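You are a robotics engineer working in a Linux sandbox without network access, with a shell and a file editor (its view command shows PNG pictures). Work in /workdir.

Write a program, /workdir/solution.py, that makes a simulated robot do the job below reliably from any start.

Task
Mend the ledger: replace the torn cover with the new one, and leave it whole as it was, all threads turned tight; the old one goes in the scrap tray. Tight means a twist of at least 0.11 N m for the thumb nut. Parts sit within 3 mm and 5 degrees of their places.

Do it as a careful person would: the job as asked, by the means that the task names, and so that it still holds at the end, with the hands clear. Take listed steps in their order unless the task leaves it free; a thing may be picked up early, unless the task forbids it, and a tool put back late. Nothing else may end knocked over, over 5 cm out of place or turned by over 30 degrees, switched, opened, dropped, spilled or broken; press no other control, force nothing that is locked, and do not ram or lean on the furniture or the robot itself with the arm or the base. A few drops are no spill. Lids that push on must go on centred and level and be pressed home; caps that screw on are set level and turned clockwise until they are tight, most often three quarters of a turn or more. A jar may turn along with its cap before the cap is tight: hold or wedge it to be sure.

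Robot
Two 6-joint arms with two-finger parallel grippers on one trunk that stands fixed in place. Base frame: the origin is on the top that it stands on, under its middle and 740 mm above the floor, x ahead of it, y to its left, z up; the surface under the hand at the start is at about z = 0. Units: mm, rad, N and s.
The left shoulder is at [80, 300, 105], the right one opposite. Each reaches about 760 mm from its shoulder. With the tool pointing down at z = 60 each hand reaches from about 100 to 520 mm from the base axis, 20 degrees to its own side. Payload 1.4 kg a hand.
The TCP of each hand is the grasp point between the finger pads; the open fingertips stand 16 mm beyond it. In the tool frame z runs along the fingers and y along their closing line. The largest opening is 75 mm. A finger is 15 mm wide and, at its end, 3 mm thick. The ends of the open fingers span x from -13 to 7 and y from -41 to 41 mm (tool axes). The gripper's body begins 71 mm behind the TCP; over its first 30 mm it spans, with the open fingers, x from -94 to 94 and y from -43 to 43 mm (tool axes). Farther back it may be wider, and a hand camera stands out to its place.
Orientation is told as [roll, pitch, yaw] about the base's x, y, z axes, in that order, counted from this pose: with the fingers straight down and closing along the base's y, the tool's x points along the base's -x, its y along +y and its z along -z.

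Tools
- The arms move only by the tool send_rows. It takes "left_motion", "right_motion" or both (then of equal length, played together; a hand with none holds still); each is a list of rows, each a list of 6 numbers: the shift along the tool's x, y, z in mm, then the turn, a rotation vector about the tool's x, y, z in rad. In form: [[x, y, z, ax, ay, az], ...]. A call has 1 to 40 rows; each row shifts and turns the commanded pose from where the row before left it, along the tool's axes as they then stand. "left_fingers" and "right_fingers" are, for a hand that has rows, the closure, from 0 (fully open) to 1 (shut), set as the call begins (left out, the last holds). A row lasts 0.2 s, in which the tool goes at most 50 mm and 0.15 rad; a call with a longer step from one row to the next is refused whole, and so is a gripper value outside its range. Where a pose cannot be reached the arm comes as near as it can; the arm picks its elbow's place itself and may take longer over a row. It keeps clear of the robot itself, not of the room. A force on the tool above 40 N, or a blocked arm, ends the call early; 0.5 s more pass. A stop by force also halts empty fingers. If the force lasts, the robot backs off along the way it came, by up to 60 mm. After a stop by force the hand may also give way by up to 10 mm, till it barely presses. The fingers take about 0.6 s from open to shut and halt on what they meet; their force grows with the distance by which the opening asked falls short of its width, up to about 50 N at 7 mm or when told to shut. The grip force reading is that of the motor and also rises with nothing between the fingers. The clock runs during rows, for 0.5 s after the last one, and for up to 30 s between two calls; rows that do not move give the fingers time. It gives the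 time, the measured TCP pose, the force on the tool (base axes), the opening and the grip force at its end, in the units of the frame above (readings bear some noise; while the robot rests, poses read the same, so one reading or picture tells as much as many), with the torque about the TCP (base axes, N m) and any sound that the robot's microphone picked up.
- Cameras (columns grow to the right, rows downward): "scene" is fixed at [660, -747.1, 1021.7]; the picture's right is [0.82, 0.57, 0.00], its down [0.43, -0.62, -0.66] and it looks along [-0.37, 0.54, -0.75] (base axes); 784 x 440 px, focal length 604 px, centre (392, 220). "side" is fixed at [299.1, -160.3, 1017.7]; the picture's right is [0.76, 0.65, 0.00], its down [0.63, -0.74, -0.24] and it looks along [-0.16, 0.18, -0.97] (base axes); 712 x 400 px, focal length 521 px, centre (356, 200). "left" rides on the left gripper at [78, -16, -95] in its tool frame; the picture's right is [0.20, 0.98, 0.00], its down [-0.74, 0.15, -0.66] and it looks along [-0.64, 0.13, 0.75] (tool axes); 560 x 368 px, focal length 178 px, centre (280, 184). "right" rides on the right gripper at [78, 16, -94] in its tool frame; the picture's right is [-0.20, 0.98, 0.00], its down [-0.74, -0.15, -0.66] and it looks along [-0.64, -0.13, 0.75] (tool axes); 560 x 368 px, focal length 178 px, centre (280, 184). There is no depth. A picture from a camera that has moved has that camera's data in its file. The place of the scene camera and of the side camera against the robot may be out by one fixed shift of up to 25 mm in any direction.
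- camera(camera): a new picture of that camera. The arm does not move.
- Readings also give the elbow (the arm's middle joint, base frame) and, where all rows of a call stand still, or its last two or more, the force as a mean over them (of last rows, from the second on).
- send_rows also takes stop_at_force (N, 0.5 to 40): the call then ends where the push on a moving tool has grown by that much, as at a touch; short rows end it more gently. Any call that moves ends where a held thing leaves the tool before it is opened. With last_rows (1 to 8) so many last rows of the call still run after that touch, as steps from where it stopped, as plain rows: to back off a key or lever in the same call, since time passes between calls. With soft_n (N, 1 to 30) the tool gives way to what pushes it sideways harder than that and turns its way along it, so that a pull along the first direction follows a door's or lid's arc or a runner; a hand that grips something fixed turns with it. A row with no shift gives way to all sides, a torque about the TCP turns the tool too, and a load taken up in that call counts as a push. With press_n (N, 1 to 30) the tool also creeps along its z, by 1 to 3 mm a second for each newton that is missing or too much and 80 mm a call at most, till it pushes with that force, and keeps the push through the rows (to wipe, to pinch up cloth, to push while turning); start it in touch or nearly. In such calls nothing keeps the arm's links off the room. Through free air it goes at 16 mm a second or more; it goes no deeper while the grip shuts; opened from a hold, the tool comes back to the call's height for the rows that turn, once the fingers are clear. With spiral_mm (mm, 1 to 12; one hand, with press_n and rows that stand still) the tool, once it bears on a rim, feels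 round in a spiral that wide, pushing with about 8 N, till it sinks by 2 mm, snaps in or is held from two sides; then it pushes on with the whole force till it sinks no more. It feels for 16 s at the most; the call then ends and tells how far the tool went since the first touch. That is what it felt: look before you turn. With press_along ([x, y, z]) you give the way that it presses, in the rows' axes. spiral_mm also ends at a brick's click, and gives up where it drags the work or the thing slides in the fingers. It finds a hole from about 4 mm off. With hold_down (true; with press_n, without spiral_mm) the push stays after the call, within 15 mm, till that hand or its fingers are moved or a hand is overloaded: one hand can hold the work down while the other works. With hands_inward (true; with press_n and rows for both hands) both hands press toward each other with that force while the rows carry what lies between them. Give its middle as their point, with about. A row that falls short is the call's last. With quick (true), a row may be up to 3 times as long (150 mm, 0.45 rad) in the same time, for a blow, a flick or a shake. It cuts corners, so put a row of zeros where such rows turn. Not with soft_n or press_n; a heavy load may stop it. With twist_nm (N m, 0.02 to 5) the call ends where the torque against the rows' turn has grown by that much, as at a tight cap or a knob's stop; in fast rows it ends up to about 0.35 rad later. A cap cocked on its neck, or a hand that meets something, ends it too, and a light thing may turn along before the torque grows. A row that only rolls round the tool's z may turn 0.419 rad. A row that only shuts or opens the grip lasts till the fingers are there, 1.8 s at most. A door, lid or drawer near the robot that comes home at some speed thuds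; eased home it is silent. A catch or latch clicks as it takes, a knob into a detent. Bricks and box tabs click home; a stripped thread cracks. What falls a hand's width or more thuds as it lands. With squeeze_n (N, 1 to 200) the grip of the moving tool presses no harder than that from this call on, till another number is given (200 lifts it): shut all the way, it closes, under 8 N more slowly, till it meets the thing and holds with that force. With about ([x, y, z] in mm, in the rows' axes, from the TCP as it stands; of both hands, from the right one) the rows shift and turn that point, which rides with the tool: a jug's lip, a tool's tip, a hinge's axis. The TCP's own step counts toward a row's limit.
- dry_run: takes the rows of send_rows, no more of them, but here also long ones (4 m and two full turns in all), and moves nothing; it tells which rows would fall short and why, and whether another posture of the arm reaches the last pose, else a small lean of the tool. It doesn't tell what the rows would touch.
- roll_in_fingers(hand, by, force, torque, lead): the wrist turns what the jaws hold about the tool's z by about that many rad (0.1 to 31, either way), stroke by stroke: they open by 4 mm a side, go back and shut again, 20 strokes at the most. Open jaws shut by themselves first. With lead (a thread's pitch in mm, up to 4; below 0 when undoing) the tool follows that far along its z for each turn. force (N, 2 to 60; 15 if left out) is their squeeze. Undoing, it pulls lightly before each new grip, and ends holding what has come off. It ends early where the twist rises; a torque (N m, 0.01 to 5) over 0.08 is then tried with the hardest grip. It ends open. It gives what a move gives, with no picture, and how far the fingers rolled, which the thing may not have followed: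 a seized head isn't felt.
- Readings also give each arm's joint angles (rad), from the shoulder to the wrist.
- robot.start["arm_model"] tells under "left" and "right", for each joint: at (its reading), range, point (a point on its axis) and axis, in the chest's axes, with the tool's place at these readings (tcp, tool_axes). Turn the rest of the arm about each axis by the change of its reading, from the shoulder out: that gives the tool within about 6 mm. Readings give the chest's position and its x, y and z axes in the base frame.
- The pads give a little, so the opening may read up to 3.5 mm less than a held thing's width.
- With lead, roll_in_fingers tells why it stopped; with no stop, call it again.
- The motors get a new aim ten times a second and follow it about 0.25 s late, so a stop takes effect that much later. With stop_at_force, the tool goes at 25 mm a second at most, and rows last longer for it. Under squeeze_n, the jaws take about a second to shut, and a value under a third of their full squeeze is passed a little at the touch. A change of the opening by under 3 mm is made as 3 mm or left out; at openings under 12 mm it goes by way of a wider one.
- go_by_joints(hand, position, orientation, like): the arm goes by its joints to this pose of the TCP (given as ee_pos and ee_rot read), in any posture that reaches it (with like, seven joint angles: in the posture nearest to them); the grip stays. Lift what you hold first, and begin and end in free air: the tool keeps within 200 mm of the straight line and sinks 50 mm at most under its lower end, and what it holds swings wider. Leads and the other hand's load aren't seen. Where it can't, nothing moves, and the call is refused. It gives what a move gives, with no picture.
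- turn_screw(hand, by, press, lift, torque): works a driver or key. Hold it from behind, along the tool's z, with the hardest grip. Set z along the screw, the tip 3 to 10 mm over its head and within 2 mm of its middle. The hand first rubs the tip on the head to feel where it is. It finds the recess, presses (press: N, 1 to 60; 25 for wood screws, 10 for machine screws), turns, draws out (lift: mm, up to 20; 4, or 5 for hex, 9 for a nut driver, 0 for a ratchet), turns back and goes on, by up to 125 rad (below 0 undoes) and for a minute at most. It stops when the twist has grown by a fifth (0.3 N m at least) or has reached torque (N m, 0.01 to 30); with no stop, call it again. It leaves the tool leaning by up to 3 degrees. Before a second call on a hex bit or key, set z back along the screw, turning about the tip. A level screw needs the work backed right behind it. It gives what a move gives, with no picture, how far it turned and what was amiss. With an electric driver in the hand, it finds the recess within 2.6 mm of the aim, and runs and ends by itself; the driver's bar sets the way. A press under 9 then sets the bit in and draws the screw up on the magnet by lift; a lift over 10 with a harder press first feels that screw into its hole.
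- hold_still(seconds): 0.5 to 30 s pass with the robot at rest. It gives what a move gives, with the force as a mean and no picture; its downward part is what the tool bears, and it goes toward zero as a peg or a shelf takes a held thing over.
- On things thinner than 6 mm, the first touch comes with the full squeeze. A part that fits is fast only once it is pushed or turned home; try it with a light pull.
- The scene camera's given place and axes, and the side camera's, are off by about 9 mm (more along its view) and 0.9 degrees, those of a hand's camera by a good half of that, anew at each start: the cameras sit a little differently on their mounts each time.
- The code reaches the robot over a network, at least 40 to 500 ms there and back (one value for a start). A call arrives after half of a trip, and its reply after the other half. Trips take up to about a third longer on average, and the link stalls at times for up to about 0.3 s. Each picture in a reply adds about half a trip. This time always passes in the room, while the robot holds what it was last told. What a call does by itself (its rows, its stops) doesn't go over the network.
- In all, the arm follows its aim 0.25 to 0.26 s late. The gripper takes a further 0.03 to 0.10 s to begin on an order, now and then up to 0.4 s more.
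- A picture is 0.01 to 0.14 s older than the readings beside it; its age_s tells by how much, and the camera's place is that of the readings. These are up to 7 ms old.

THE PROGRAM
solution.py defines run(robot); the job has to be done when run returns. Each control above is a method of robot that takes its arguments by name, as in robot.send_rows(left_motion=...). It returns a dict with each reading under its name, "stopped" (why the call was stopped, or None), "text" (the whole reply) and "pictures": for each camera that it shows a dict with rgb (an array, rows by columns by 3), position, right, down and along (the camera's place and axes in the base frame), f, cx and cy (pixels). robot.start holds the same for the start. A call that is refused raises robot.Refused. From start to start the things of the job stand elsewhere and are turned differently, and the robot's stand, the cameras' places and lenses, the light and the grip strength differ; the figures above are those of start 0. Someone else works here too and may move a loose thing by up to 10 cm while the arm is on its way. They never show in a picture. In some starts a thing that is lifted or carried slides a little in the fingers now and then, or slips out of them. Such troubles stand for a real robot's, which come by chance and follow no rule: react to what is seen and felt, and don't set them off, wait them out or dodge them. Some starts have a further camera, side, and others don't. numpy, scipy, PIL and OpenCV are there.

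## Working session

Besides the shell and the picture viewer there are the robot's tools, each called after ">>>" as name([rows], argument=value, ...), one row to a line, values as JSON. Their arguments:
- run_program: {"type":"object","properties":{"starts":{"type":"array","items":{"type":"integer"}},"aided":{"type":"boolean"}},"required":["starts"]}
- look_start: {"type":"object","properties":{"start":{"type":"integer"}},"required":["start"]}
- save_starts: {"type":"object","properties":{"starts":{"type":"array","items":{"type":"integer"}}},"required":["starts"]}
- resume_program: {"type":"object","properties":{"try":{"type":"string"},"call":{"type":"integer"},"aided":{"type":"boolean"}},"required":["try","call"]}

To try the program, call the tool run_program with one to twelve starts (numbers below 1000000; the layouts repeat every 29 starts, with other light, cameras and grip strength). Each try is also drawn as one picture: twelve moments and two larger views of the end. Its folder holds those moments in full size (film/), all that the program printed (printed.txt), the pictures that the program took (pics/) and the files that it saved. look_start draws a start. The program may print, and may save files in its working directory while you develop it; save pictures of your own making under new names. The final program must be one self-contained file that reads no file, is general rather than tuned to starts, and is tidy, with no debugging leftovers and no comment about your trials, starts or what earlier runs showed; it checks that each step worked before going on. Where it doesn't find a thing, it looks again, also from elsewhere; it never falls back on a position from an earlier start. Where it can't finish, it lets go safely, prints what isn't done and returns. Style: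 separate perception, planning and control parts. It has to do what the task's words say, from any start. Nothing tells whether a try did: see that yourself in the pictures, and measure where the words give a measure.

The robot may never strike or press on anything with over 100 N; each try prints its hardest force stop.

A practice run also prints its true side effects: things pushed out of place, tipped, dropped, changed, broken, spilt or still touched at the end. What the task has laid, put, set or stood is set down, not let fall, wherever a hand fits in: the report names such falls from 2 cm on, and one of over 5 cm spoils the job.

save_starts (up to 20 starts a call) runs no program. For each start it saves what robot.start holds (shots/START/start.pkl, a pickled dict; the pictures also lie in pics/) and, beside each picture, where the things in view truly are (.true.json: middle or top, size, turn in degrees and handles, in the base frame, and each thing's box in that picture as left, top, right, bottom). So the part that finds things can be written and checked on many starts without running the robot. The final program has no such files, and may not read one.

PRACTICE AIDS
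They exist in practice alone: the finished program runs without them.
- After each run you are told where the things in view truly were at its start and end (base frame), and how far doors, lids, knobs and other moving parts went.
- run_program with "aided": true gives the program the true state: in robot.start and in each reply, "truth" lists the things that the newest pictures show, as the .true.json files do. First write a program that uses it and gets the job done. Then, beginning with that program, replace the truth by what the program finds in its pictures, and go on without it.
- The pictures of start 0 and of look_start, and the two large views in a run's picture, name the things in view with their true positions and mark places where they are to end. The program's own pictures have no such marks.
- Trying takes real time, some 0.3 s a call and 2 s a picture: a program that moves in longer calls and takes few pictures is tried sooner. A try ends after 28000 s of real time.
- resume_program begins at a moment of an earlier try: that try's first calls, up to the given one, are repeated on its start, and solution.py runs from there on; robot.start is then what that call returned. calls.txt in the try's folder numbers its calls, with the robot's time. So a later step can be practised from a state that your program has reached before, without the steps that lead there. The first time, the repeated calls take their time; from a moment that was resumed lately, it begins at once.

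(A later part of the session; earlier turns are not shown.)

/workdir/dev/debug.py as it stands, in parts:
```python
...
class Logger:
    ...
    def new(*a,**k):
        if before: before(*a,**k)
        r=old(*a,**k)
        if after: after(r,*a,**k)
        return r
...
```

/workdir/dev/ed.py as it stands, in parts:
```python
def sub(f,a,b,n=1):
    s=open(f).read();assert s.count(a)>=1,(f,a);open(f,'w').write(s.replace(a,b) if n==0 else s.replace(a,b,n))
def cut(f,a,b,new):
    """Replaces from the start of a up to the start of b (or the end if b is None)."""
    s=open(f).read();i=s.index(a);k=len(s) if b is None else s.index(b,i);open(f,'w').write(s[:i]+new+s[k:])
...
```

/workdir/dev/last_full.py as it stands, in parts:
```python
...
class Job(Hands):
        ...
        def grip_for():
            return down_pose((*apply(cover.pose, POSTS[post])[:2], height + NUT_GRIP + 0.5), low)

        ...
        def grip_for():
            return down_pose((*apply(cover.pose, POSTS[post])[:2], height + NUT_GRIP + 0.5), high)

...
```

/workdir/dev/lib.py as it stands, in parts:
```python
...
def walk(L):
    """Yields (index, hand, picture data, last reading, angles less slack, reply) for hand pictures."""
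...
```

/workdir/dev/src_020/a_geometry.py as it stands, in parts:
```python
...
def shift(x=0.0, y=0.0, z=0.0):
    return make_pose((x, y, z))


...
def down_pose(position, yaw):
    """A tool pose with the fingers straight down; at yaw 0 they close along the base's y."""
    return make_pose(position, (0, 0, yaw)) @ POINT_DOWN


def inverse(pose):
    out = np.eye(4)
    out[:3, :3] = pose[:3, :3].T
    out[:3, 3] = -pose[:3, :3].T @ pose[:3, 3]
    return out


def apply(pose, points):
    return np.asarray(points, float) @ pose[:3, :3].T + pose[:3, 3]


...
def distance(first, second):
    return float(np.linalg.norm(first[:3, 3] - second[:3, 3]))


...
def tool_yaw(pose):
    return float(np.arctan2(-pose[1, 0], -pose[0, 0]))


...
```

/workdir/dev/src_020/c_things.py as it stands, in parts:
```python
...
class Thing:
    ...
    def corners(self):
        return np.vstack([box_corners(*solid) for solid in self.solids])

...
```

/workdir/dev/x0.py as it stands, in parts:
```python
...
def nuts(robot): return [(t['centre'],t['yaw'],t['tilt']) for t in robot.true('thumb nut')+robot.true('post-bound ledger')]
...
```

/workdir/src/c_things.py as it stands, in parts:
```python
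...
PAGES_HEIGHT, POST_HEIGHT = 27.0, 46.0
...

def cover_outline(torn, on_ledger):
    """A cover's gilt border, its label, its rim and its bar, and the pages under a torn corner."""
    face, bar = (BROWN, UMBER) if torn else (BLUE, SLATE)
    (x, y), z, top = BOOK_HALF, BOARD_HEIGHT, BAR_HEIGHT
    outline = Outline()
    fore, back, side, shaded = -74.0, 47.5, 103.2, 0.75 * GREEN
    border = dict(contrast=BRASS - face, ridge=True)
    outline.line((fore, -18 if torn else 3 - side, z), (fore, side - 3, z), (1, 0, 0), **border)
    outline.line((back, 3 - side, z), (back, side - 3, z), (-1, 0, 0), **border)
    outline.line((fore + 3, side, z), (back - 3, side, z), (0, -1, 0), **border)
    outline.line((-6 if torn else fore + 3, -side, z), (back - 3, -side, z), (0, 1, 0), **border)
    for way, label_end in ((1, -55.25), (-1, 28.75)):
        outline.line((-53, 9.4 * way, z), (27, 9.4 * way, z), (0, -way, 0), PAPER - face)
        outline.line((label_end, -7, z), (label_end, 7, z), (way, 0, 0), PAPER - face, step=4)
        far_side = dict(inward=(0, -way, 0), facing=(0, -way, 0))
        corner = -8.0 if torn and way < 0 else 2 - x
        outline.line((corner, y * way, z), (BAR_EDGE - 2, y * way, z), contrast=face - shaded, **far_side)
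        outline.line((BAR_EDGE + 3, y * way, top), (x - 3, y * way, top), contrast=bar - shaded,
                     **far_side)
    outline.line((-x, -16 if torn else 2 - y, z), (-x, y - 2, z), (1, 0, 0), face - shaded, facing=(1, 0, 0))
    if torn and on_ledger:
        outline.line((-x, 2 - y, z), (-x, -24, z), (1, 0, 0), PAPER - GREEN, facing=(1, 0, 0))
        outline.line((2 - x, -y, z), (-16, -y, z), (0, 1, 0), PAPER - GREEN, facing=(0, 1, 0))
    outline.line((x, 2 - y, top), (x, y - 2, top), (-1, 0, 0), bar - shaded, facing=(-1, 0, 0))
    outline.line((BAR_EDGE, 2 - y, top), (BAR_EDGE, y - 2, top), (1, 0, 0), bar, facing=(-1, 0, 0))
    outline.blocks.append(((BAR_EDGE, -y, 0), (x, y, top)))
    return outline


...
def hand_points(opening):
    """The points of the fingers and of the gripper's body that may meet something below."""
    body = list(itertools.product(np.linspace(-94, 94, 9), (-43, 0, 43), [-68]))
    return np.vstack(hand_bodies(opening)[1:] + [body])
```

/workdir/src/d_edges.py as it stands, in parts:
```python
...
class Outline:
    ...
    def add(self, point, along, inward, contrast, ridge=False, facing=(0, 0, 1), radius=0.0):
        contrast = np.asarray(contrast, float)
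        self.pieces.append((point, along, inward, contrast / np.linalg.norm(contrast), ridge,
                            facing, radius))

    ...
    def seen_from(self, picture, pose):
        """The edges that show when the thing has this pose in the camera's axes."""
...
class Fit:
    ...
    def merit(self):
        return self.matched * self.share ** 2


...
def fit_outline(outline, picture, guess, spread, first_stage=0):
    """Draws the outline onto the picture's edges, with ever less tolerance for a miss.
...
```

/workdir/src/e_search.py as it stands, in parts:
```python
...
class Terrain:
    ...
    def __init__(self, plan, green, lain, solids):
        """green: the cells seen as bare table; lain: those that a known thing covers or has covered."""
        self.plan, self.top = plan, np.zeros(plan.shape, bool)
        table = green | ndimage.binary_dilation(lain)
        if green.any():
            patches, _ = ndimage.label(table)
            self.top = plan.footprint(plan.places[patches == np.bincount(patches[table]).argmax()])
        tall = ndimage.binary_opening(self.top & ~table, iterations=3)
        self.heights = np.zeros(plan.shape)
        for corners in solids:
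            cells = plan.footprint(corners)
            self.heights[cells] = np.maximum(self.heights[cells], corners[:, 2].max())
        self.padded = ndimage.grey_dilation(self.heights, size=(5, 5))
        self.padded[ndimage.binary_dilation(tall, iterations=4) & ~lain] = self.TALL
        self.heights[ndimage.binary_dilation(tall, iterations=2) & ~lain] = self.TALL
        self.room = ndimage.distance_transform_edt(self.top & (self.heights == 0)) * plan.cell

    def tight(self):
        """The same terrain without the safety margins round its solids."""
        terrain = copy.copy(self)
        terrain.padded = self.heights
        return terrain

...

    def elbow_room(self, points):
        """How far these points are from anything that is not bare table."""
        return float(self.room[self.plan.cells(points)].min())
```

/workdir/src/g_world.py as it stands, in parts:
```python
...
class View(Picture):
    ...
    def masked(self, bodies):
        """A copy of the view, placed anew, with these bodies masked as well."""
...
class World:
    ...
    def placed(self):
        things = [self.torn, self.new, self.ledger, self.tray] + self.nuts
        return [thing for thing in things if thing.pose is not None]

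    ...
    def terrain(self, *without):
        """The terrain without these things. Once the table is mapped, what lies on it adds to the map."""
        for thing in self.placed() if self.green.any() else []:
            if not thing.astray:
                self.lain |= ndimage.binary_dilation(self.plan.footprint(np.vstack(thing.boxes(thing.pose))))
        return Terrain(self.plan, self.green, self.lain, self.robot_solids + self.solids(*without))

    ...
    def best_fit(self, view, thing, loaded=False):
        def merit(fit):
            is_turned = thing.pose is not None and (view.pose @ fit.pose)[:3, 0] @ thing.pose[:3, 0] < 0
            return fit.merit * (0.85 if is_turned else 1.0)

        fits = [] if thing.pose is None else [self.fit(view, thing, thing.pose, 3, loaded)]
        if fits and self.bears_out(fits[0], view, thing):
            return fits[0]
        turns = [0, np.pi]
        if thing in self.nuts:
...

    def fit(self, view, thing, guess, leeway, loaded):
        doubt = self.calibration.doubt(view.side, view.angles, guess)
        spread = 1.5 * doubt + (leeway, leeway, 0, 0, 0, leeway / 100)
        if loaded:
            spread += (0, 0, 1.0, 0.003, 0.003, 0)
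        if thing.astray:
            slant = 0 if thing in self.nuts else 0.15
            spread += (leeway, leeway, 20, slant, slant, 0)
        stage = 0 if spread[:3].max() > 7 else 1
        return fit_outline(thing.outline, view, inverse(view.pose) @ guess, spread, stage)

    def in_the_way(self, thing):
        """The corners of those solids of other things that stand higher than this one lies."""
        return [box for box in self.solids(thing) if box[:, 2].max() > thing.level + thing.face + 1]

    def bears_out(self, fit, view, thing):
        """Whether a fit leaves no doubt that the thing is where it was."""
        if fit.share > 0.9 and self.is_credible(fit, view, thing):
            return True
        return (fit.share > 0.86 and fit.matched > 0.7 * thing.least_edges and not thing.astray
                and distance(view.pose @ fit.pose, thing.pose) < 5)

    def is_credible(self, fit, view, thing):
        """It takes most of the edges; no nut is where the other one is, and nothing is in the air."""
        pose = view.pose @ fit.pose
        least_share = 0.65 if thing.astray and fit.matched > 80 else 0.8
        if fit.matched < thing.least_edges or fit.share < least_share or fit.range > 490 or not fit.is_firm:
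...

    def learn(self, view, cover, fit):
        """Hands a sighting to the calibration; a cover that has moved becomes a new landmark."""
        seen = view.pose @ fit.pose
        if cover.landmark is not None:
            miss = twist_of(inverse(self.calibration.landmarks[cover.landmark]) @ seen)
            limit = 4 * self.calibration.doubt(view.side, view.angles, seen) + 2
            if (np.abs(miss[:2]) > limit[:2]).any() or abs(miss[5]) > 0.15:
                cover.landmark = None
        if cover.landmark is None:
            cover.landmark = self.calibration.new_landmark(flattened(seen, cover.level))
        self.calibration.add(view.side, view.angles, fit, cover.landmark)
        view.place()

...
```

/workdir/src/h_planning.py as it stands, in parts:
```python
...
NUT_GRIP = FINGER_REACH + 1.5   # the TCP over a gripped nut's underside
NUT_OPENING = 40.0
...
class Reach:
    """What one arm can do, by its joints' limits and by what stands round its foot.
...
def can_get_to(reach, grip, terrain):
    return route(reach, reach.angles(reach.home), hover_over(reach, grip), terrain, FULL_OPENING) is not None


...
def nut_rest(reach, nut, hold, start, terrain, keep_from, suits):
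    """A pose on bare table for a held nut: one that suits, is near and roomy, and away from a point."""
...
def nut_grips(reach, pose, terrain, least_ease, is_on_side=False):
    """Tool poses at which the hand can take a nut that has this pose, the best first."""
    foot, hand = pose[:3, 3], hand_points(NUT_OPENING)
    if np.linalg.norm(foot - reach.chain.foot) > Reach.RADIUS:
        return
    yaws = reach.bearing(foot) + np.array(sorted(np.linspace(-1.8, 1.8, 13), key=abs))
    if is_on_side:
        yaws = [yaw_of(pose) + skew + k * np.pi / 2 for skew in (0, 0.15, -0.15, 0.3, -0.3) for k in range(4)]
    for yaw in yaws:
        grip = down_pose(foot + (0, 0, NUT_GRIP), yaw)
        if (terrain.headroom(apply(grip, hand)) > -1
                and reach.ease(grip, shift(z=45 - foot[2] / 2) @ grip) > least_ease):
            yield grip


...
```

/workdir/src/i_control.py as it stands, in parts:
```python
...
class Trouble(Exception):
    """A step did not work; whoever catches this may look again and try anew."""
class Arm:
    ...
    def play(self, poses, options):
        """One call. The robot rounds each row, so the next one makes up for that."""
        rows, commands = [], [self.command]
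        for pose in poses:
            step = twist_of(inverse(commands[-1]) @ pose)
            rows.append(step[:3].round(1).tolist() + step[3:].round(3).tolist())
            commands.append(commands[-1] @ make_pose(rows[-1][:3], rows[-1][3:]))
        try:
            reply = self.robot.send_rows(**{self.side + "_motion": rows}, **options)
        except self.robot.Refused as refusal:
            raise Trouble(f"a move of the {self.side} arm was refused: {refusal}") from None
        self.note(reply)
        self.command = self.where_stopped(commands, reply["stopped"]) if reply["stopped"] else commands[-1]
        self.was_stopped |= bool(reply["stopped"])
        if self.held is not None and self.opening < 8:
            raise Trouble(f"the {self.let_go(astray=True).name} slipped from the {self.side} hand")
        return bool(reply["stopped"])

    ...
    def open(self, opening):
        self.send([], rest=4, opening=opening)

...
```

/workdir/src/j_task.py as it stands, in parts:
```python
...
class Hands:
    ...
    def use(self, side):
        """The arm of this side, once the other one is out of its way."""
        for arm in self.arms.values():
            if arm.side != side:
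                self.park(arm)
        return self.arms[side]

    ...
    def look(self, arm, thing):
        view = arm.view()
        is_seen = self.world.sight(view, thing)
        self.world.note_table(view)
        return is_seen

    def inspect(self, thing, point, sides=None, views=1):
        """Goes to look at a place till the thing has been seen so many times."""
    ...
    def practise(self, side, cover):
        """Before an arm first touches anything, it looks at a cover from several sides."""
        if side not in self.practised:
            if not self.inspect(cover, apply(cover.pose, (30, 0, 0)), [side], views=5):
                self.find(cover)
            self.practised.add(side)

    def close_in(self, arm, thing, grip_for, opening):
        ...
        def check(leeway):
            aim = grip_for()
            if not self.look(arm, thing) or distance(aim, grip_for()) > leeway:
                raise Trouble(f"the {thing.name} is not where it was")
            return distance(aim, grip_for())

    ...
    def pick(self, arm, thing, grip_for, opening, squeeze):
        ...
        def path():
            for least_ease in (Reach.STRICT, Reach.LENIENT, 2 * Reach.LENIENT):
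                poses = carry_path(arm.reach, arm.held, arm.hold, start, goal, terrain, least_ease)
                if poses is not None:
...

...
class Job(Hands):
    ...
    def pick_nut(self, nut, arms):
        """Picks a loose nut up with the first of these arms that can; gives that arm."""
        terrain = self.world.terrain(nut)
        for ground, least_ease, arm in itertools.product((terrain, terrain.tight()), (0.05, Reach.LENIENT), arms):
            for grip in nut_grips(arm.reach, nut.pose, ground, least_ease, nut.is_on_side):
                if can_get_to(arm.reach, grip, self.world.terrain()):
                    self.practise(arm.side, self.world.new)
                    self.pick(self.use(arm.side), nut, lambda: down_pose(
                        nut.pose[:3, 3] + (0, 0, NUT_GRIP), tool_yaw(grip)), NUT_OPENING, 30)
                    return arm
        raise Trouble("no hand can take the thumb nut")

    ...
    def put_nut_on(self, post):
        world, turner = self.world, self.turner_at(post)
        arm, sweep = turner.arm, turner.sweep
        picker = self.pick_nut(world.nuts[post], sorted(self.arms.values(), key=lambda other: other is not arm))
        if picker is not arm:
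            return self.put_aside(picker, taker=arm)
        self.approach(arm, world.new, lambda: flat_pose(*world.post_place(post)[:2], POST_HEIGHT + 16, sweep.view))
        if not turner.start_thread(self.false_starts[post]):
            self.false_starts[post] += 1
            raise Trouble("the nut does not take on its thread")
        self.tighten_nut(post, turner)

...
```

View /workdir/view/m.png

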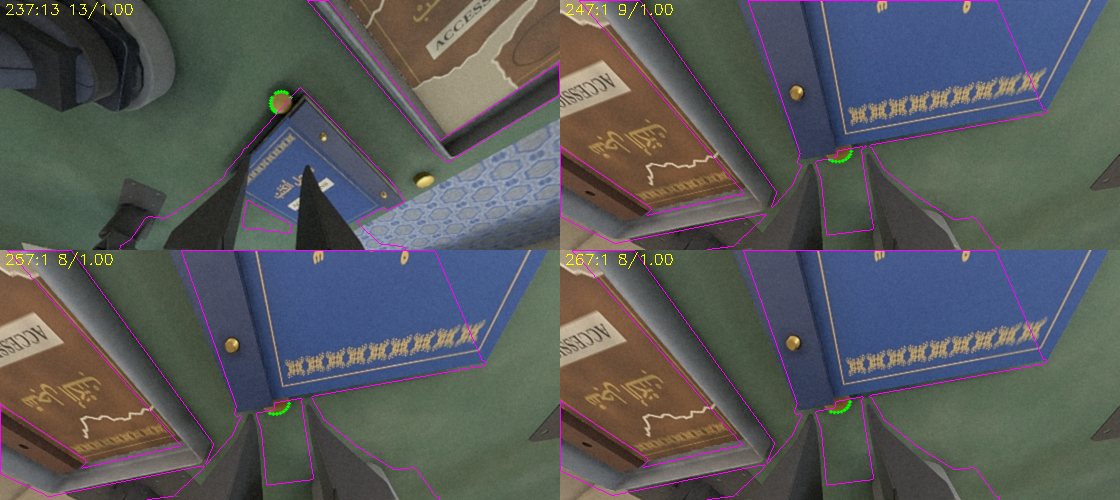

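```bash
cd /workdir; cat dev/ed.py; cp -r src dev/src_033; cat > /tmp/e1.py <<'E'
import sys;sys.path.insert(0,'dev')
from ed import *
# --- sightings
sub(G,'''        def merit(fit):
            is_turned = thing.pose is not None and (view.pose @ fit.pose)[:3, 0] @ thing.pose[:3, 0] < 0
            return fit.merit * (0.85 if is_turned else 1.0)

        fits = []''','''        def merit(fit):
            """A fit counts less if the thing would have turned round or gone far."""
            pose = view.pose @ fit.pose
            was = pose if thing.pose is None else thing.pose
            is_turned, is_far = pose[:3, 0] @ was[:3, 0] < 0, distance(pose, was) > 130
            return fit.merit * (0.85 if is_turned else 1.0) * (0.4 if is_far else 1.0)

        fits = []''')
cut(G,'''    def fit(self, view, thing, guess, leeway, loaded):''','''    def in_the_way(''','''    def fit(self, view, thing, guess, leeway, loaded):
        doubt = self.calibration.doubt(view.side, view.angles, guess)
        spread = 1.5 * doubt + (leeway, leeway, 0, 0, 0, leeway / 100)
        if loaded:
            spread += (0, 0, 1.0, 0.003, 0.003, 0)
        if thing.astray:
            slant = 0 if thing in self.nuts else 0.15
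            spread += (leeway, leeway, 20, slant, slant, 0)
        stage = 0 if spread[:3].max() > 7 else 1
        fit = fit_outline(thing.outline, view, inverse(view.pose) @ guess, spread, stage)
        if thing.astray and thing in self.nuts:
            fit.pose = inverse(view.pose) @ self.grounded(thing, view.pose @ fit.pose, view.pose[:3, 3])
        return fit

    def grounded(self, nut, pose, eye):
        """The pose of a fallen nut, moved along the line of sight onto what it lies on, if that is near."""
        solids, sight = self.solids(nut), apply(pose, (0, 0, nut.face)) - eye
        levels = [0] + [box[:, 2].max() for box in solids]
        for rise in sorted(np.subtract(levels, pose[2, 3]), key=abs):
            moved = shift(*sight * rise / sight[2]) @ pose
            under = [box[:, 2].max() for box in solids if side_gaps(box, moved[:3, 3]) < 0]
            if abs(rise) < 12 and abs(max(under, default=0) - moved[2, 3]) < 0.5:
                return moved
        return pose

''')
cut(G,'''    def bears_out(''','''    def learn(''','''    def is_hidden(self, view, thing):
        """Whether other things leave too little of this one in view to find it."""
        view = view.masked(self.in_the_way(thing))
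        edges = thing.outline.seen_from(view, inverse(view.pose) @ thing.pose)
        return len(edges.points) < 1.2 * thing.least_edges

    def bears_out(self, fit, view, thing):
        """Whether a fit leaves no doubt that the thing is where it was."""
        if fit.share > 0.9 and self.is_credible(fit, view, thing):
            return True
        return (fit.share > 0.86 and fit.matched > 0.7 * thing.least_edges
                and distance(view.pose @ fit.pose, thing.pose) < 5 and not (thing.astray and thing.is_on_side))

    def is_credible(self, fit, view, thing):
        """It takes most of the edges; nothing lies where another thing does, and nothing is in the air."""
        def is_taken_by(other):
            is_beside = abs(other.level - thing.level) < 1 and not (thing.astray or other.astray)
            is_twin = thing in self.nuts and other in self.nuts
            least_distance = 0.85 * (thing.half.min() + other.half.min())
            return other is not thing and (is_beside or is_twin) and distance(pose, other.pose) < least_distance

        pose, least_share = view.pose @ fit.pose, 0.8
        if thing.astray and fit.matched > 80:
            least_share = 0.65
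        elif thing is self.ledger and distance(pose, thing.pose) < 5:
            least_share = 0.72
        return (fit.matched >= thing.least_edges and fit.share >= least_share and fit.range < 490 and fit.is_firm
                and not any(map(is_taken_by, self.placed()))
                and (not thing.astray or -8 < pose[2, 3] < POST_HEIGHT + 8))

''')
sub(C,'''def cover_outline(''','''def side_gaps(corners, points):
    """How far each point is beside the box that has these corners; below 0 if it is over or under it."""
    sides = (corners[[4, 2]] - corners[0])[:, :2]
    lengths = np.linalg.norm(sides, axis=1)
    return (np.abs((points - corners.mean(0))[..., :2] @ sides.T) / lengths - lengths / 2).max(-1)


def cover_outline(''')
sub(E,'''        self.plan, self.top = plan, np.zeros(plan.shape, bool)''','''        self.plan, self.solids, self.top = plan, solids, np.zeros(plan.shape, bool)''')
sub(E,'''    def elbow_room(self, points):''','''    def clearance(self, points):
        """How far these points are from the side of any known solid that reaches up to them."""
        return min(side_gaps(box, points[points[:, 2] < box[:, 2].max()]).min(initial=np.inf)
                   for box in self.solids)

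    def elbow_room(self, points):''')
sub(H,'''sorted(np.linspace(-1.8, 1.8, 13), key=abs))
    if is_on_side''','''sorted(np.linspace(-2.0, 2.0, 29), key=abs))
    if is_on_side''')
sub(I,'''        if self.held is not None and self.opening < 8:''','''        if self.held is not None and (self.opening < 8 or "left the tool" in str(reply["stopped"])):''')
sub(J,'''            aim = grip_for()
            if not self.look(arm, thing) or distance(aim, grip_for()) > leeway:
                raise''','''            aim, view = grip_for(), arm.view()
            is_there = self.world.sight(view, thing) or self.world.is_hidden(view, thing)
            if not is_there or distance(aim, grip_for()) > leeway:
                raise''')
cut(J,'''        terrain = self.world.terrain(nut)
        for ground''','''        raise Trouble("no hand can take''','''        terrain, hand = self.world.terrain(nut), hand_points(NUT_OPENING)
        for ground, least_ease, arm in itertools.product((terrain, terrain.tight()), (0.05, Reach.LENIENT), arms):
            grips = nut_grips(arm.reach, nut.pose, ground, least_ease, nut.is_on_side)
            for grip in sorted(grips, key=lambda grip: -min(terrain.clearance(apply(grip, hand)), 8)):
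                if can_get_to(arm.reach, grip, self.world.terrain()):
                    self.practise(arm.side, self.world.new)
                    if ground is not terrain:
                        self.inspect(nut, nut.pose[:3, 3], [arm.side])
                    self.pick(self.use(arm.side), nut, lambda: down_pose(
                        nut.pose[:3, 3] + (0, 0, NUT_GRIP), tool_yaw(grip)), NUT_OPENING, 30)
                    return arm
''')
E
python /tmp/e1.py; grep -n "left the tool" runs/03*/trace.txt runs/027*/trace.txt runs/023*/trace.txt | cut -c1-220
```

```text
def sub(f,a,b,n=1):
    s=open(f).read();assert s.count(a)>=1,(f,a);open(f,'w').write(s.replace(a,b) if n==0 else s.replace(a,b,n))
def cut(f,a,b,new):
    """Replaces from the start of a up to the start of b (or the end if b is None)."""
    s=open(f).read();i=s.index(a);k=len(s) if b is None else s.index(b,i);open(f,'w').write(s[:i]+new+s[k:])
A,B,C,D,E,F,G,H,I,J=['/workdir/src/'+n+'.py' for n in 'a_geometry b_kinematics c_things d_edges e_search f_calibration g_world h_planning i_control j_task'.split()]
runs/033_start32/trace.txt:194:231   send l {} (168.1 72.5 65.8 y-112.7 t0.1) lag [0.0 0.0 0.0 | 0.0 0.0 0.0] F [ 0.1 -1.6  0. ] M [-0.03  0.05  0.01] w 17.8 STOP row 13 (left hand): the held thing left the tool; the com
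```

```bash
cd /workdir; grep -E "STEP" runs/033_start35/trace.txt | head -8; cat dev/mk.sh; cat > dev/res.py <<'E'
RESUME=[('033_start32',234),('033_start35',160)]
STOP[0]=lambda job,st: RESUME[0].endswith('35') and st[0].__name__=='put_nut_on' or RESUME[0].endswith('32') and len(job.tight)>0
E
dev/mk.sh dev/debug.py dev/res.py; python -m pyflakes solution.py 2>&1 | head
```

```text
  0 STEP survey at call 0
 22 STEP take_nut_off at call 22
 85 STEP take_nut_off at call 85
136 STEP scrap_torn_cover at call 136
160 STEP fit_new_cover at call 160
225 STEP fit_new_cover at call 225
233 STEP fit_new_cover at call 233
240 STEP fit_new_cover at call 240
#!/bin/bash
cd /workdir; cat src/*.py "$@" > solution.py; python3 -m py_compile solution.py
python3.13: No module named pyflakes
```

>>> resume_program(try="033_start32", call=234, aided=true)

```text
start 32: the program ran to its end; ended at 886 s after 91 calls; force stops 0; side effects: none; picture: runs/034_start32/film.png
truly, at the start (base frame, mm): post-bound ledger middle [284.0, -14.0, 23.0], turned 85.0 degrees; new cover middle [279.0, -272.0, 6.0], turned 161.0 degrees; thumb nut middle [360.0, 50.0, 46.0], turned 85.0 degrees; thumb nut middle [220.0, 61.0, 46.0], turned 85.0 degrees; torn cover middle [284.0, -14.0, 33.0], turned 85.0 degrees; scrap top [255.0, 245.0, 4.0], turned 90.0 degrees; scrap tray middle [255.0, 245.0, 14.0], turned 90.0 degrees; pocket volume middle [255.0, -484.0, 62.0], turned 90.0 degrees; pocket volume middle [255.0, -538.0, 62.0], turned 90.0 degrees; sorting stand middle [255.0, -565.0, 19.0], turned 90.0 degrees; pocket volume middle [255.0, -592.0, 62.0], turned -90.0 degrees; pocket volume middle [255.0, -646.0, 62.0], turned 90.0 degrees
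truly, at the end (base frame, mm): post-bound ledger middle [283.0, -9.0, 23.0], turned 86.0 degrees; new cover middle [282.0, -10.0, 33.0], turned 86.0 degrees; thumb nut middle [421.0, 103.0, 7.0], turned 160.0 degrees; thumb nut middle [218.0, 65.0, 46.0], turned -56.0 degrees; torn cover middle [253.0, 242.0, 10.0], turned 90.0 degrees; scrap top [255.0, 245.0, 4.0], turned 90.0 degrees; pocket volume middle [255.0, -484.0, 62.0], turned 90.0 degrees; scrap tray middle [255.0, 245.0, 14.0], turned 90.0 degrees; pocket volume middle [255.0, -538.0, 62.0], turned 90.0 degrees; pocket volume middle [255.0, -592.0, 62.0], turned -90.0 degrees; sorting stand middle [255.0, -565.0, 19.0], turned 90.0 degrees; pocket volume middle [255.0, -646.0, 62.0], turned 90.0 degrees
('033_start32', 234)
Not done: the thumb nuts are not both tight on the new cover
calls 92 sim 886 real 229 troubles 0
```

>>> resume_program(try="033_start35", call=160, aided=true)

```text
start 35: the program ran to its end; ended at 629 s after 77 calls; force stops 0; side effects: none; picture: runs/035_start35/film.png
truly, at the start (base frame, mm): post-bound ledger middle [224.0, 65.0, 23.0], turned 99.0 degrees; new cover middle [287.0, -247.0, 6.0], turned 131.0 degrees; thumb nut middle [282.0, 145.0, 46.0], turned 99.0 degrees; thumb nut middle [144.0, 123.0, 46.0], turned 99.0 degrees; torn cover middle [224.0, 65.0, 33.0], turned 99.0 degrees; scrap top [305.0, 295.0, 4.0], turned 90.0 degrees; scrap tray middle [305.0, 295.0, 14.0], turned 90.0 degrees; pocket volume middle [305.0, -434.0, 62.0], turned 90.0 degrees; pocket volume middle [305.0, -488.0, 62.0], turned 90.0 degrees; sorting stand middle [305.0, -515.0, 19.0], turned 90.0 degrees; pocket volume middle [305.0, -542.0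, 62.0], turned -90.0 degrees; pocket volume middle [305.0, -596.0, 62.0], turned 90.0 degrees
truly, at the end (base frame, mm): post-bound ledger middle [224.0, 65.0, 23.0], turned 99.0 degrees; new cover middle [224.0, 65.0, 33.0], turned 99.0 degrees; thumb nut middle [354.0, 158.0, 7.0], turned 153.0 degrees; thumb nut middle [394.0, 120.0, 7.0], turned 146.0 degrees; torn cover middle [306.0, 290.0, 10.0], turned 90.0 degrees; scrap top [305.0, 295.0, 4.0], turned 90.0 degrees; pocket volume middle [305.0, -434.0, 62.0], turned 90.0 degrees; scrap tray middle [305.0, 295.0, 14.0], turned 90.0 degrees; pocket volume middle [305.0, -488.0, 62.0], turned 90.0 degrees; pocket volume middle [305.0, -542.0, 62.0], turned -90.0 degrees; sorting stand middle [305.0, -515.0, 19.0], turned 90.0 degrees; pocket volume middle [305.0, -596.0, 62.0], turned 90.0 degrees; teak book case middle [285.0, -760.0, 40.0], turned 90.0 degrees
('033_start35', 160)
Not done: the thumb nuts are not both tight on the new cover
calls 78 sim 628 real 110 troubles 0
```

```bash
cd /workdir; head -60 runs/034_start32/trace.txt | cut -c1-200; echo; grep -E "sight . ledger|STEP|!!" runs/035_start35/trace.txt | cut -c1-200
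```

```text
  0 STEP recover_nut at call 234
  0 == recover_nut t=0 0
  0 == pick_nut t=0 thumb nut
  0   reset [0.4 -0.1 2.0 | 0.3 0.3 0.1]
  3 sight l thumb nut True  (172.9 58.9 -0.0 y-112.8 t0.0) 0/0.00 13/0.54 12/0.50 11/0.42 11/0.46 12/0.46 13/0.50 0/0.00 0/0.00 11/0.73 10/0.67 12/0.57 0/0.00 13/1.00 <421 103 0 y160 t0> <161 58 0 y66
  3 == close_in t=622 left thumb nut
  4   send l {'opening': 40.0} (174.0 58.8 81.5 y-178.7 t0.2) lag [0.6 -0.4 0.4 | 0.4 -0.0 -0.3] F [ 1.49 -1.01  0.48] M [ 0.03  0.03 -0.01] w 39.2 
  6 sight l thumb nut False   6/1.00 6/1.00 
  8 sight l thumb nut False   0/0.00 0/0.00 
 12   settled [-0.1 -0.1 -0.2 | -0.2 0.0 0.2]
 14   send l {'opening': 0} (172.9 60.4 18.5 y-179.2 t0.1) lag [-0.1 -0.4 -0.5 | 0.0 -0.1 0.1] F [-0.04 -0.09  0.37] M [0.01 0.02 0.  ] w 23.0 
 14 == put_aside t=642 left
 14 == carry t=642 left
 16 held thumb nut [1.1 0.0 -0.7 | 0.0 -1.7 0.0] <421 103 0 y160 t0> <162 62 50 y65 t0>
 17   settled [0.6 0.9 -1.1 | 0.1 -0.6 -0.0]
 19 held thumb nut [0.6 -0.2 -0.2 | 0.0 -1.0 -0.0] <421 103 0 y160 t0> <80 97 14 y171 t1>
 19 == set_down t=654 left 42
 20   settled [1.3 -0.1 -0.5 | -0.0 0.2 -0.1]
 21   send l {'stop_at_force': 4} (90.0 100.8 18.7 y-73.2 t0.9) lag [-0.5 0.2 -0.0 | -0.2 -0.2 0.3] F [-0.8  0.3  0.3] M [ 0.03 -0.01 -0.01] w 23.0 STOP row 6 (left hand): the force on the tool change
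 22   send l {'opening': 42} (90.0 100.9 18.5 y-73.2 t0.9) lag [-0.5 0.1 -0.0 | -0.2 -0.3 0.3] F [-0.27 -0.17  0.15] M [-0.02 -0.04  0.01] w 41.9 
 24 sight l thumb nut True  (89.0 101.5 0.0 y-73.2 t0.0) 23/1.00 <421 103 0 y160 t0> <78 101 0 y171 t0>
 24 STEP put_nut_on at call 258
 24 == put_nut_on t=662 0
 24 == pick_nut t=662 thumb nut
 24 == close_in t=662 left thumb nut
 24   reset [-0.3 -1.1 3.2 | -0.3 0.4 0.1]
 26   send l {'opening': 40.0} (90.5 101.4 81.8 y-81.0 t0.2) lag [0.4 0.9 0.0 | 0.0 0.4 -0.5] F [ 0.47 -0.72 -0.35] M [0.01 0.   0.07] w 38.9 
 28 sight l thumb nut True  (88.8 100.8 0.0 y-73.2 t0.0) 24/1.00 <421 103 0 y160 t0> <78 101 0 y171 t0>
 30 sight l thumb nut True  (88.5 100.6 0.0 y-73.2 t0.0) 24/1.00 <421 103 0 y160 t0> <78 101 0 y171 t0>
 32   settled [-0.0 0.6 0.6 | 0.1 0.1 0.1]
 34   send l {'opening': 0} (89.1 101.8 17.1 y-81.7 t0.2) lag [0.2 1.1 -0.6 | 0.1 0.0 -0.2] F [ 0.49 -0.15  0.67] M [ 0.   -0.01 -0.01] w 23.0 
 34 == carry t=675 left
 36 held thumb nut [0.4 -0.1 0.3 | 0.0 -0.8 -0.0] <421 103 0 y160 t0> <78 101 12 y171 t0>
 36   settled [1.0 -0.6 -1.1 | 0.0 -0.4 -0.0]
 38 held thumb nut [0.6 -0.1 -0.1 | 0.0 -0.9 -0.0] <421 103 0 y160 t0> <213 67 60 y84 t1>
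 38 sight l new cover True  (291.7 -10.0 27.0 y84.9 t0.0) 117/1.00 <281 -9 27 y86 t0>
 40 held thumb nut [0.4 -0.1 0.5 | 0.0 -1.4 -0.0] <421 103 0 y160 t0> <219 67 54 y-47 t0>
 40 sight l new cover True  (289.9 -10.7 27.0 y84.8 t0.0) 141/0.96 <281 -9 27 y86 t0>
 45   settled [-0.1 0.3 -0.2 | -0.0 -0.2 -0.1]
 48   send l {'opening': 0, 'twist_nm': 0.11} (229.7 64.7 60.6 y-168.5 t0.4) lag [0.9 0.4 -2.9 | -0.1 0.3 -0.7] F [-0.5 -0.3  1.8] M [-0.03 -0.01  0.03] w 22.7 
 50   send l {} (228.9 65.2 60.9 y-168.6 t0.2) lag [0.9 -0.0 5.1 | 0.2 0.1 0.1] F [ 0.02  0.27 -4.99] M [ 0.07 -0.04  0.01] w 22.7 
 51 comes_up False (229.1 64.8 60.7 y-168.6 t0.2) [-0.6  1.2  1.5] <421 103 0 y160 t0> <217 66 44 y84 t0>
 51 == tighten_nut t=719 0
 53   send l {'opening': 0, 'twist_nm': 0.11} (227.7 64.3 61.8 y-151.3 t0.2) lag [0.2 0.8 -0.4 | -0.1 0.1 -0.7] F [ 1.7 -1.1  1.8] M [0.04 0.14 0.04] w 23.0 
 55   send l {'opening': 0, 'twist_nm': 0.11} (228.0 64.2 60.6 y-151.4 t0.2) lag [0.4 0.9 -0.1 | -0.1 0.1 -0.6] F [ 0.4 -1.2  0.2] M [0.02 0.   0.04] w 22.7 
 57 sight l new cover True  (290.7 -10.4 27.0 y85.1 t0.0) 121/0.98 <281 -9 27 y86 t0>
 57 nut on post 42.6 exp 43.2 <421 103 0 y160 t0> <217 66 43 y23 t0>
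 59   send l {'opening': 0, 'twist_nm': 0.11} (227.8 63.8 60.2 y-151.7 t0.3) lag [-0.2 1.1 -0.2 | -0.2 -0.2 -0.3] F [ 2.4 -1.2  1.2] M [0.12 0.1  0.05] w 22.7 
 61   send l {'opening': 0, 'twist_nm': 0.11} (229.2 64.8 59.9 y-151.6 t0.4) lag [1.4 0.7 -0.5 | -0.1 0.3 -0.3] F [-0.3  0.4 -1.3] M [ 0.04 -0.01  0.05] w 22.7 
 63   send l {'opening': 0, 'twist_nm': 0.11} (229.0 64.4 58.9 y-151.7 t0.4) lag [1.1 1.0 -0.3 | -0.2 0.2 -0.3] F [ 2.  -0.7  0.5] M [0.05 0.17 0.02] w 22.7 
 65 sight l new cover True  (291.2 -10.3 27.0 y85.1 t0.0) 113/0.97 <281 -9 27 y86 t0>
 65 nut on post 41.1 exp 41.4 <421 103 0 y160 t0> <217 66 41 y108 t0>
 67   send l {'opening': 0, 'twist_nm': 0.11} (228.6 64.0 58.7 y-151.5 t0.4) lag [0.2 1.0 -0.6 | -0.4 0.1 -0.5] F [ 1.7 -1.8  2. ] M [0.15 0.12 0.05] w 23.0 
 69   send l {'opening': 0, 'twist_nm': 0.11} (228.2 63.6 57.7 y-151.8 t0.6) lag [-0.3 1.2 0.2 | -0.5 0.1 -0.2] F [ 1.6 -1.   1.3] M [0.12 0.13 0.05] w 23.0 
 71   send l {'opening': 0, 'twist_nm': 0.11} (228.2 63.9 58.2 y-151.7 t0.6) lag [-0.1 1.0 0.1 | -0.5 -0.0 -0.3] F [ 0.8 -1.9  0.6] M [0.02 0.01 0.03] w 23.0 
 73 sight l new cover True  (292.0 -10.0 27.0 y85.2 t0.0) 116/0.96 <282 -10 27 y86 t0>
 73 nut on post 39.6 exp 39.7 <421 103 0 y160 t0> <217 65 40 y-166 t0>
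 75   send l {'opening': 0, 'twist_nm': 0.11} (228.8 63.7 58.0 y-151.7 t0.5) lag [-0.5 1.3 0.4 | -0.3 0.2 -0.3] F [1.6 0.2 1.2] M [0.04 0.01 0.05] w 22.7 
 77   send l {'opening': 0, 'twist_nm': 0.11} (229.0 64.4 59.5 y25.7 t0.8) lag [0.0 0.0 0.0 | 0.0 0.0 0.0] F [0.9 1.1 0.7] M [-0.06 -0.02 -0.06] w 22.7 STOP row 11 (left hand): the torque grew by the 
 78   send l {'opening': 0} (229.0 64.4 59.5 y25.7 t0.7) lag [-0.4 0.1 0.0 | -0.1 0.0 -0.1] F [ 0.63 -0.34  0.45] M [ 0.   -0.01 -0.08] w 22.7 

  0 STEP fit_new_cover at call 160
  3 sight l ledger True  (211.2 65.9 0.0 y99.3 t0.0) 88/1.00 <224 65 0 y99 t0>
 52 sight l ledger True  (210.0 66.4 0.0 y99.3 t0.0) 35/0.88 <224 65 0 y99 t0>
 75 STEP put_nut_on at call 235
```

```bash
cd /workdir; awk 'length>110{print FILENAME":"FNR": "$0}' src/*.py; cat src/b_kinematics.py src/f_calibration.py
```

```text
src/g_world.py:194:                 and distance(view.pose @ fit.pose, thing.pose) < 5 and not (thing.astray and thing.is_on_side))
src/g_world.py:202:             return other is not thing and (is_beside or is_twin) and distance(pose, other.pose) < least_distance
src/g_world.py:209:         return (fit.matched >= thing.least_edges and fit.share >= least_share and fit.range < 490 and fit.is_firm
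src/i_control.py:229:         force = dict(squeeze_n=self.SQUEEZE, twist_nm=self.GUARD) if is_guarded else dict(squeeze_n=self.HARDEST)
src/j_task.py:213:             goal = nut_rest(arm.reach, thing, arm.hold, arm.pose @ arm.hold, terrain, world.new.pose[:2, 3], suits)
src/j_task.py:277:         for ground, least_ease, arm in itertools.product((terrain, terrain.tight()), (0.05, Reach.LENIENT), arms):
src/j_task.py:390:         """Lowers the held cover and rubs it home over the posts and their ledges; tells whether it got there."""
src/j_task.py:419:         picker = self.pick_nut(world.nuts[post], sorted(self.arms.values(), key=lambda other: other is not arm))
src/j_task.py:422:         self.approach(arm, world.new, lambda: flat_pose(*world.post_place(post)[:2], POST_HEIGHT + 16, sweep.view))


# =====================================================================================
# Kinematics
# =====================================================================================

class Chain:
    """The six joints of one arm as the robot describes them."""

    JOINTS = [0, 1, 3, 4, 5, 6]

    def __init__(self, start, side):
        model = start["arm_model"][side]
        chest = np.array(start["chest position"], float)
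        self.zero = np.array(model["at"])[self.JOINTS]
        self.limits = np.array(model["range"])[self.JOINTS]
        self.points = np.array(model["point"])[self.JOINTS] + chest
        axes = np.array(model["axis"])[self.JOINTS]
        self.axes = axes / np.linalg.norm(axes, axis=1, keepdims=True)
        turn = Rotation.from_matrix(np.array(model["tool_axes"]).T).as_rotvec()
        self.tool = make_pose(np.array(model["tcp"]) + chest, turn)
        self.foot = self.points[0] * [1, 1, 0]

    def links(self, angles):
        """The tool's pose, each joint's axis and a point on each axis."""
        turn, offset = np.eye(3), np.zeros(3)
        axes, points = np.empty((6, 3)), np.empty((6, 3))
        for i, change in enumerate(angles - self.zero):
            axes[i] = turn @ self.axes[i]
            points[i] = turn @ self.points[i] + offset
            turn = turn @ rotation(self.axes[i] * change)
            offset = points[i] - turn @ self.points[i]
        pose = np.eye(4)
        pose[:3, :3], pose[:3, 3] = turn, offset
        return pose @ self.tool, axes, points

    def forward(self, angles):
        return self.links(angles)[0]

    def first_guess(self, pose):
        """Joint angles that turn the arm, in its starting posture, toward this pose."""
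        foot_to_wrist = apply(pose, WRIST_IN_TOOL) - self.foot
        now = apply(self.tool, WRIST_IN_TOOL) - self.foot
        swing = wrap(np.arctan2(foot_to_wrist[1], foot_to_wrist[0]) - np.arctan2(now[1], now[0]))
        roll = wrap(tool_yaw(pose) - tool_yaw(self.tool) - swing)
        guess = self.zero.copy()
        guess[0] += swing * self.axes[0, 2]
        guess[5] = wrap(guess[5] + roll * np.sign(self.axes[5, 2]))
        return guess

    def solve(self, pose, guess=None):
        """Joint angles for a tool pose, or None. The joints' limits are not looked at."""
        angles = self.first_guess(pose) if guess is None else np.array(guess, float)
        for _ in range(20):
            now, axes, points = self.links(angles)
            turn = cv2.Rodrigues(pose[:3, :3] @ now[:3, :3].T)[0].ravel()
            error = np.r_[(pose[:3, 3] - now[:3, 3]) / 300, turn]
            if np.abs(error).max() < 3e-5:
                return angles
            jacobian = np.r_[np.cross(axes, now[:3, 3] - points).T / 300, axes.T]
            step = np.linalg.solve(jacobian.T @ jacobian + 1e-5 * np.eye(6), jacobian.T @ error)
            angles += step * min(1.0, 0.5 / np.abs(step).max())
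        return None

    def margin(self, angles):
        """How far the joint nearest to a limit is from it."""
        return float(min((angles - self.limits[:, 0]).min(), (self.limits[:, 1] - angles).min()))

    def weight_torques(self, angles):
        """Roughly what the arm's own weight asks of each joint, in N m."""
        pose, axes, points = self.links(angles)
        masses = ((1.2, (points[1] + points[2]) / 2, 2), (1.0, (points[2] + points[3]) / 2, 3),
                  (0.5, points[4], 4), (0.4, points[5], 5), (0.7, apply(pose, (-44, 0, -110)), 6))
        torques = np.zeros(6)
        for mass, centre, carriers in masses:
            lever = (centre - points[:carriers]) / 1000
            torques[:carriers] += 9.81 * mass * (axes[:carriers, 1] * lever[:, 0]
                                                 - axes[:carriers, 0] * lever[:, 1])
        return torques


WRIST_IN_TOOL = np.array([-44.0, 0.0, -165.0])


def read_pose(reply, side):
    turn = Rotation.from_euler("xyz", reply[side + "_ee_rot"]).as_rotvec()
    return make_pose(reply[side + "_ee_pos"], turn) @ POINT_DOWN


# =====================================================================================
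# Perception, third part: learning from the pictures where the hands truly are
# =====================================================================================

class Calibration:
    """Fits each arm's joint offsets, sag, camera mount and footing to all sightings so far.

    A sighting is of the hand's own fingers or of a landmark: a thing that lies flat at a known
    height and has not moved since it was first seen.
    """

    SAG = np.radians([0.0, 0.1, 0.25, 0.85, 0.85, 0.0])     # a joint's usual give per N m
    SPREAD = np.r_[[0.035] * 6, np.radians([1e-3, 0.15, 0.15, 0.3, 0.3, 1e-3]),
                   (2.8, 2.8, 6.0), [0.005] * 3, (14.0, 4.0, 2.0), (0.005, 0.012, 1e-4)]
    COUNT = len(SPREAD)
    PLAY = 0.0012                                           # what no fit explains, a joint

    def __init__(self, start, chains):
        self.chains = chains
        self.values = {side: np.zeros(self.COUNT) for side in chains}
        self.mounts = {}
        for side in chains:
            mount = inverse(read_pose(start, side)) @ Picture(start["pictures"][side]).pose
            mount[:3, 3] = (77.8, -16.15 if side == "left" else 16.15, -94.9)
            self.mounts[side] = mount
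        self.landmarks, self.sightings = [], []
        self.covariance = {side: np.diag(self.SPREAD ** 2) for side in chains}

    def bend(self, side, angles):
        """True less read joint angles."""
        values = self.values[side]
        return values[:6] + (self.SAG + values[6:12]) * self.chains[side].weight_torques(angles)

    def footing(self, side):
        """From the arm's own frame to the true one."""
        foot, values = self.chains[side].foot, self.values[side]
        return make_pose(foot + values[18:21], values[21:24]) @ make_pose(-foot)

    def tool(self, side, angles):
        return self.footing(side) @ self.chains[side].forward(angles + self.bend(side, angles))

    def angles(self, side, tool, guess=None):
        """The joint angles that are read when the tool truly has this pose, or None."""
        angles = self.chains[side].solve(inverse(self.footing(side)) @ tool, guess)
        return None if angles is None else angles - self.bend(side, angles)

    def mount(self, side):
        values = self.values[side]
        return self.mounts[side] @ make_pose(values[12:15], values[15:18])

    def slopes(self, side, angles, pose):
        """How a thing seen at this pose shifts, in its own axes, with each of an arm's values."""
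        chain = self.chains[side]
        tool, axes, points = chain.links(angles + self.bend(side, angles))
        to_thing = inverse(pose) @ self.footing(side)
        joints = adjoint(to_thing) @ np.r_[np.cross(points, axes).T, axes.T]
        return np.c_[joints, joints * chain.weight_torques(angles),
                     adjoint(to_thing @ tool @ self.mount(side)),
                     adjoint(to_thing @ make_pose(chain.foot))]

    def doubt(self, side, angles, pose):
        """How far a thing seen at this pose may truly be off, as a twist in its axes."""
        slopes = self.slopes(side, angles, pose)
        variance = np.diag(slopes @ self.covariance[side] @ slopes.T)
        return np.sqrt(variance + (slopes[:, :6] ** 2).sum(1) * self.PLAY ** 2)

    def new_landmark(self, pose):
        self.landmarks.append(pose.copy())
        return len(self.landmarks) - 1

    @property
    def oddness(self):
        return sum(((values / self.SPREAD) ** 2).sum() for values in self.values.values())

    def add(self, side, angles, fit, landmark=None):
        """Takes a sighting in, unless only most unlikely values would explain it."""
        noise = 0.3 * np.linalg.inv(fit.weight + np.diag([1e-3] * 3 + [50.0] * 3))
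        noise += np.diag([0.15 ** 2] * 3 + [0.001 ** 2] * 3)
        if landmark is not None:
            joints = self.slopes(side, angles, self.landmarks[landmark])[:, :6]
            noise += joints @ joints.T * self.PLAY ** 2
        whiten = np.linalg.inv(np.linalg.cholesky(noise))
        oddness, before = self.oddness, copy.deepcopy((self.values, self.landmarks, self.covariance))
        self.sightings.append((side, angles, fit.free_pose, whiten, landmark))
        for _ in range(4 if len(self.sightings) < 16 else 2):
            self.improve()
        if self.oddness > oddness + 35:
            self.sightings.pop()
            self.values, self.landmarks, self.covariance = before

    def improve(self):
        """One Gauss-Newton step, in which sightings that disagree with the rest count less."""
        columns = {side: slice(self.COUNT * k, self.COUNT * (k + 1))
                   for k, side in enumerate(self.chains)}
        size = 2 * self.COUNT + 3 * len(self.landmarks)
        weight, pull = np.eye(size) * 1e-6, np.zeros(size)
        for side, own in columns.items():
            weight[own, own] = np.diag(self.SPREAD ** -2)
            pull[own] = -self.values[side] / self.SPREAD ** 2
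        misses, slopes = zip(*(self.linearise(sighting, columns, size) for sighting in self.sightings))
        misses, slopes = np.array(misses), np.array(slopes)
        trust = np.ones(len(misses))
        for _ in range(4):
            total = weight + np.einsum("k,kij,kil->jl", trust, slopes, slopes, optimize=True)
            step = np.linalg.solve(total, pull - np.einsum("k,kij,ki->j", trust, slopes, misses))
            trust = 1 / (1 + ((misses + slopes @ step) ** 2).sum(1) / 25)
        covariance = np.linalg.inv(total)
        for side, own in columns.items():
            self.values[side] += step[own]
            self.covariance[side] = covariance[own, own]
        for k, (x, y, yaw) in enumerate(step[2 * self.COUNT:].reshape(-1, 3)):
            self.landmarks[k] = self.landmarks[k] @ flat_pose(x, y, 0, yaw)

    def linearise(self, sighting, columns, size):
        side, angles, seen, whiten, landmark = sighting
        slopes = np.zeros((6, size))
        if landmark is None:
            miss = twist_of(self.mount(side) @ seen)
            slopes[:, columns[side]][:, 12:18] = adjoint(self.mount(side))
        else:
            pose = self.landmarks[landmark]
            miss = twist_of(inverse(pose) @ self.tool(side, angles) @ self.mount(side) @ seen)
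            slopes[:, columns[side]] = self.slopes(side, angles, pose)
            slopes[[0, 1, 5], 2 * self.COUNT + 3 * landmark + np.arange(3)] = -1
        return whiten @ miss, whiten @ slopes
```

```bash
cd /workdir; cat > /tmp/e2.py <<'E'
import sys;sys.path.insert(0,'dev')
from ed import *
cut(G,'''    def bears_out(''','''    def learn(''','''    def bears_out(self, fit, view, thing):
        """Whether a fit leaves no doubt that the thing is where it was."""
        if fit.share > 0.9 and self.is_credible(fit, view, thing):
            return True
        is_ample = fit.share > 0.86 and fit.matched > 0.7 * thing.least_edges
        is_near = distance(view.pose @ fit.pose, thing.pose) < 5
        return is_ample and is_near and not (thing.astray and thing.is_on_side)

    def is_credible(self, fit, view, thing):
        """It takes most of the edges, and a place that is neither in the air nor another thing's."""
        pose, least_share = view.pose @ fit.pose, 0.8
        if thing.astray and fit.matched > 80:
            least_share = 0.65
        elif thing is self.ledger and distance(pose, thing.pose) < 5:
            least_share = 0.72
        if fit.matched < thing.least_edges or fit.share < least_share or fit.range > 490 or not fit.is_firm:
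            return False
        is_grounded = not thing.astray or -8 < pose[2, 3] < POST_HEIGHT + 8
        return is_grounded and not self.is_taken(pose, thing)

    def is_taken(self, pose, thing):
        """Whether another thing leaves this one no room at this pose."""
        def is_rival(other):
            is_beside = abs(other.level - thing.level) < 1 and not (thing.astray or other.astray)
            return other is not thing and (is_beside or thing in self.nuts and other in self.nuts)

        return any(distance(pose, other.pose) < 0.85 * (thing.half.min() + other.half.min())
                   for other in filter(is_rival, self.placed()))

''')
sub(I,'''        force = dict(squeeze_n=self.SQUEEZE, twist_nm=self.GUARD) if is_guarded else dict(squeeze_n=self.HARDEST)
''','''        force = dict(squeeze_n=self.HARDEST)
        if is_guarded:
            force = dict(squeeze_n=self.SQUEEZE, twist_nm=self.GUARD)
''')
sub(J,'''            goal = nut_rest(arm.reach, thing, arm.hold, arm.pose @ arm.hold, terrain, world.new.pose[:2, 3], suits)
''','''            goal = nut_rest(arm.reach, thing, arm.hold, arm.pose @ arm.hold, terrain,
                            world.new.pose[:2, 3], suits)
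''')
sub(J,'''        for ground, least_ease, arm in itertools.product((terrain, terrain.tight()), (0.05, Reach.LENIENT), arms):
''','''        grounds, eases = (terrain, terrain.tight()), (0.05, Reach.LENIENT)
        for ground, least_ease, arm in itertools.product(grounds, eases, arms):
''')
sub(J,'''Lowers the held cover and rubs it home over the posts and their ledges; tells whether it got there.''','''Lowers the held cover and rubs it home over the posts; tells whether it got there.''')
sub(J,'''        arm, sweep = turner.arm, turner.sweep
        picker = self.pick_nut(world.nuts[post], sorted(self.arms.values(), key=lambda other: other is not arm))
''','''        arm, yaw = turner.arm, turner.sweep.view
        arms = sorted(self.arms.values(), key=lambda other: other is not arm)
        picker = self.pick_nut(world.nuts[post], arms)
''')
sub(J,'''POST_HEIGHT + 16, sweep.view))''','''POST_HEIGHT + 16, yaw))''')
E
python /tmp/e2.py; awk 'length>110{print FILENAME":"FNR": "$0}' src/*.py; dev/mk.sh dev/debug.py; grep -n least_squares src/*.py
```

```text
src/a_geometry.py:10:from scipy.optimize import least_squares
```

```bash
cd /workdir; sed -i '/from scipy.optimize import least_squares/d' src/a_geometry.py; dev/mk.sh dev/debug.py; cat > dev/unused.py <<'E'
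import ast,re,glob
s=''.join(open(f).read() for f in sorted(glob.glob('/workdir/src/*.py')));t=ast.parse(s)
names=set()
for n in ast.walk(t):
    if isinstance(n,(ast.FunctionDef,ast.ClassDef)): names.add(n.name)
    if isinstance(n,ast.Name) and isinstance(n.ctx,ast.Store): names.add(n.id)
    if isinstance(n,ast.Attribute) and isinstance(n.ctx,ast.Store): names.add(n.attr)
    if isinstance(n,ast.arg): names.add(n.arg)
print([n for n in names if len(re.findall(r'\b'+n+r'\b',s))<2])
import builtins
loads={n.id for n in ast.walk(t) if isinstance(n,ast.Name) and isinstance(n.ctx,ast.Load)}
print('undefined',loads-names-set(dir(builtins)))
for f in ast.walk(t):
    if isinstance(f,ast.FunctionDef):
        st={n.id for n in ast.walk(f) if isinstance(n,ast.Name) and isinstance(n.ctx,ast.Store)}|{a.arg for a in f.args.args}
        ld={n.id for n in ast.walk(f) if isinstance(n,ast.Name) and isinstance(n.ctx,ast.Load)}
        if st-ld-{'_','self'}: print(f.name,st-ld-{'_','self'})
E
python dev/unused.py
```

```text
['__getitem__', 'RED', 'tilt_of', 'GREY']
undefined {'cv2', 'refusal', 'copy', 'ndimage', 'dataclass', 'Rotation', 'itertools', 'cached_property', 'Counter', 'trouble', 'np'}
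```

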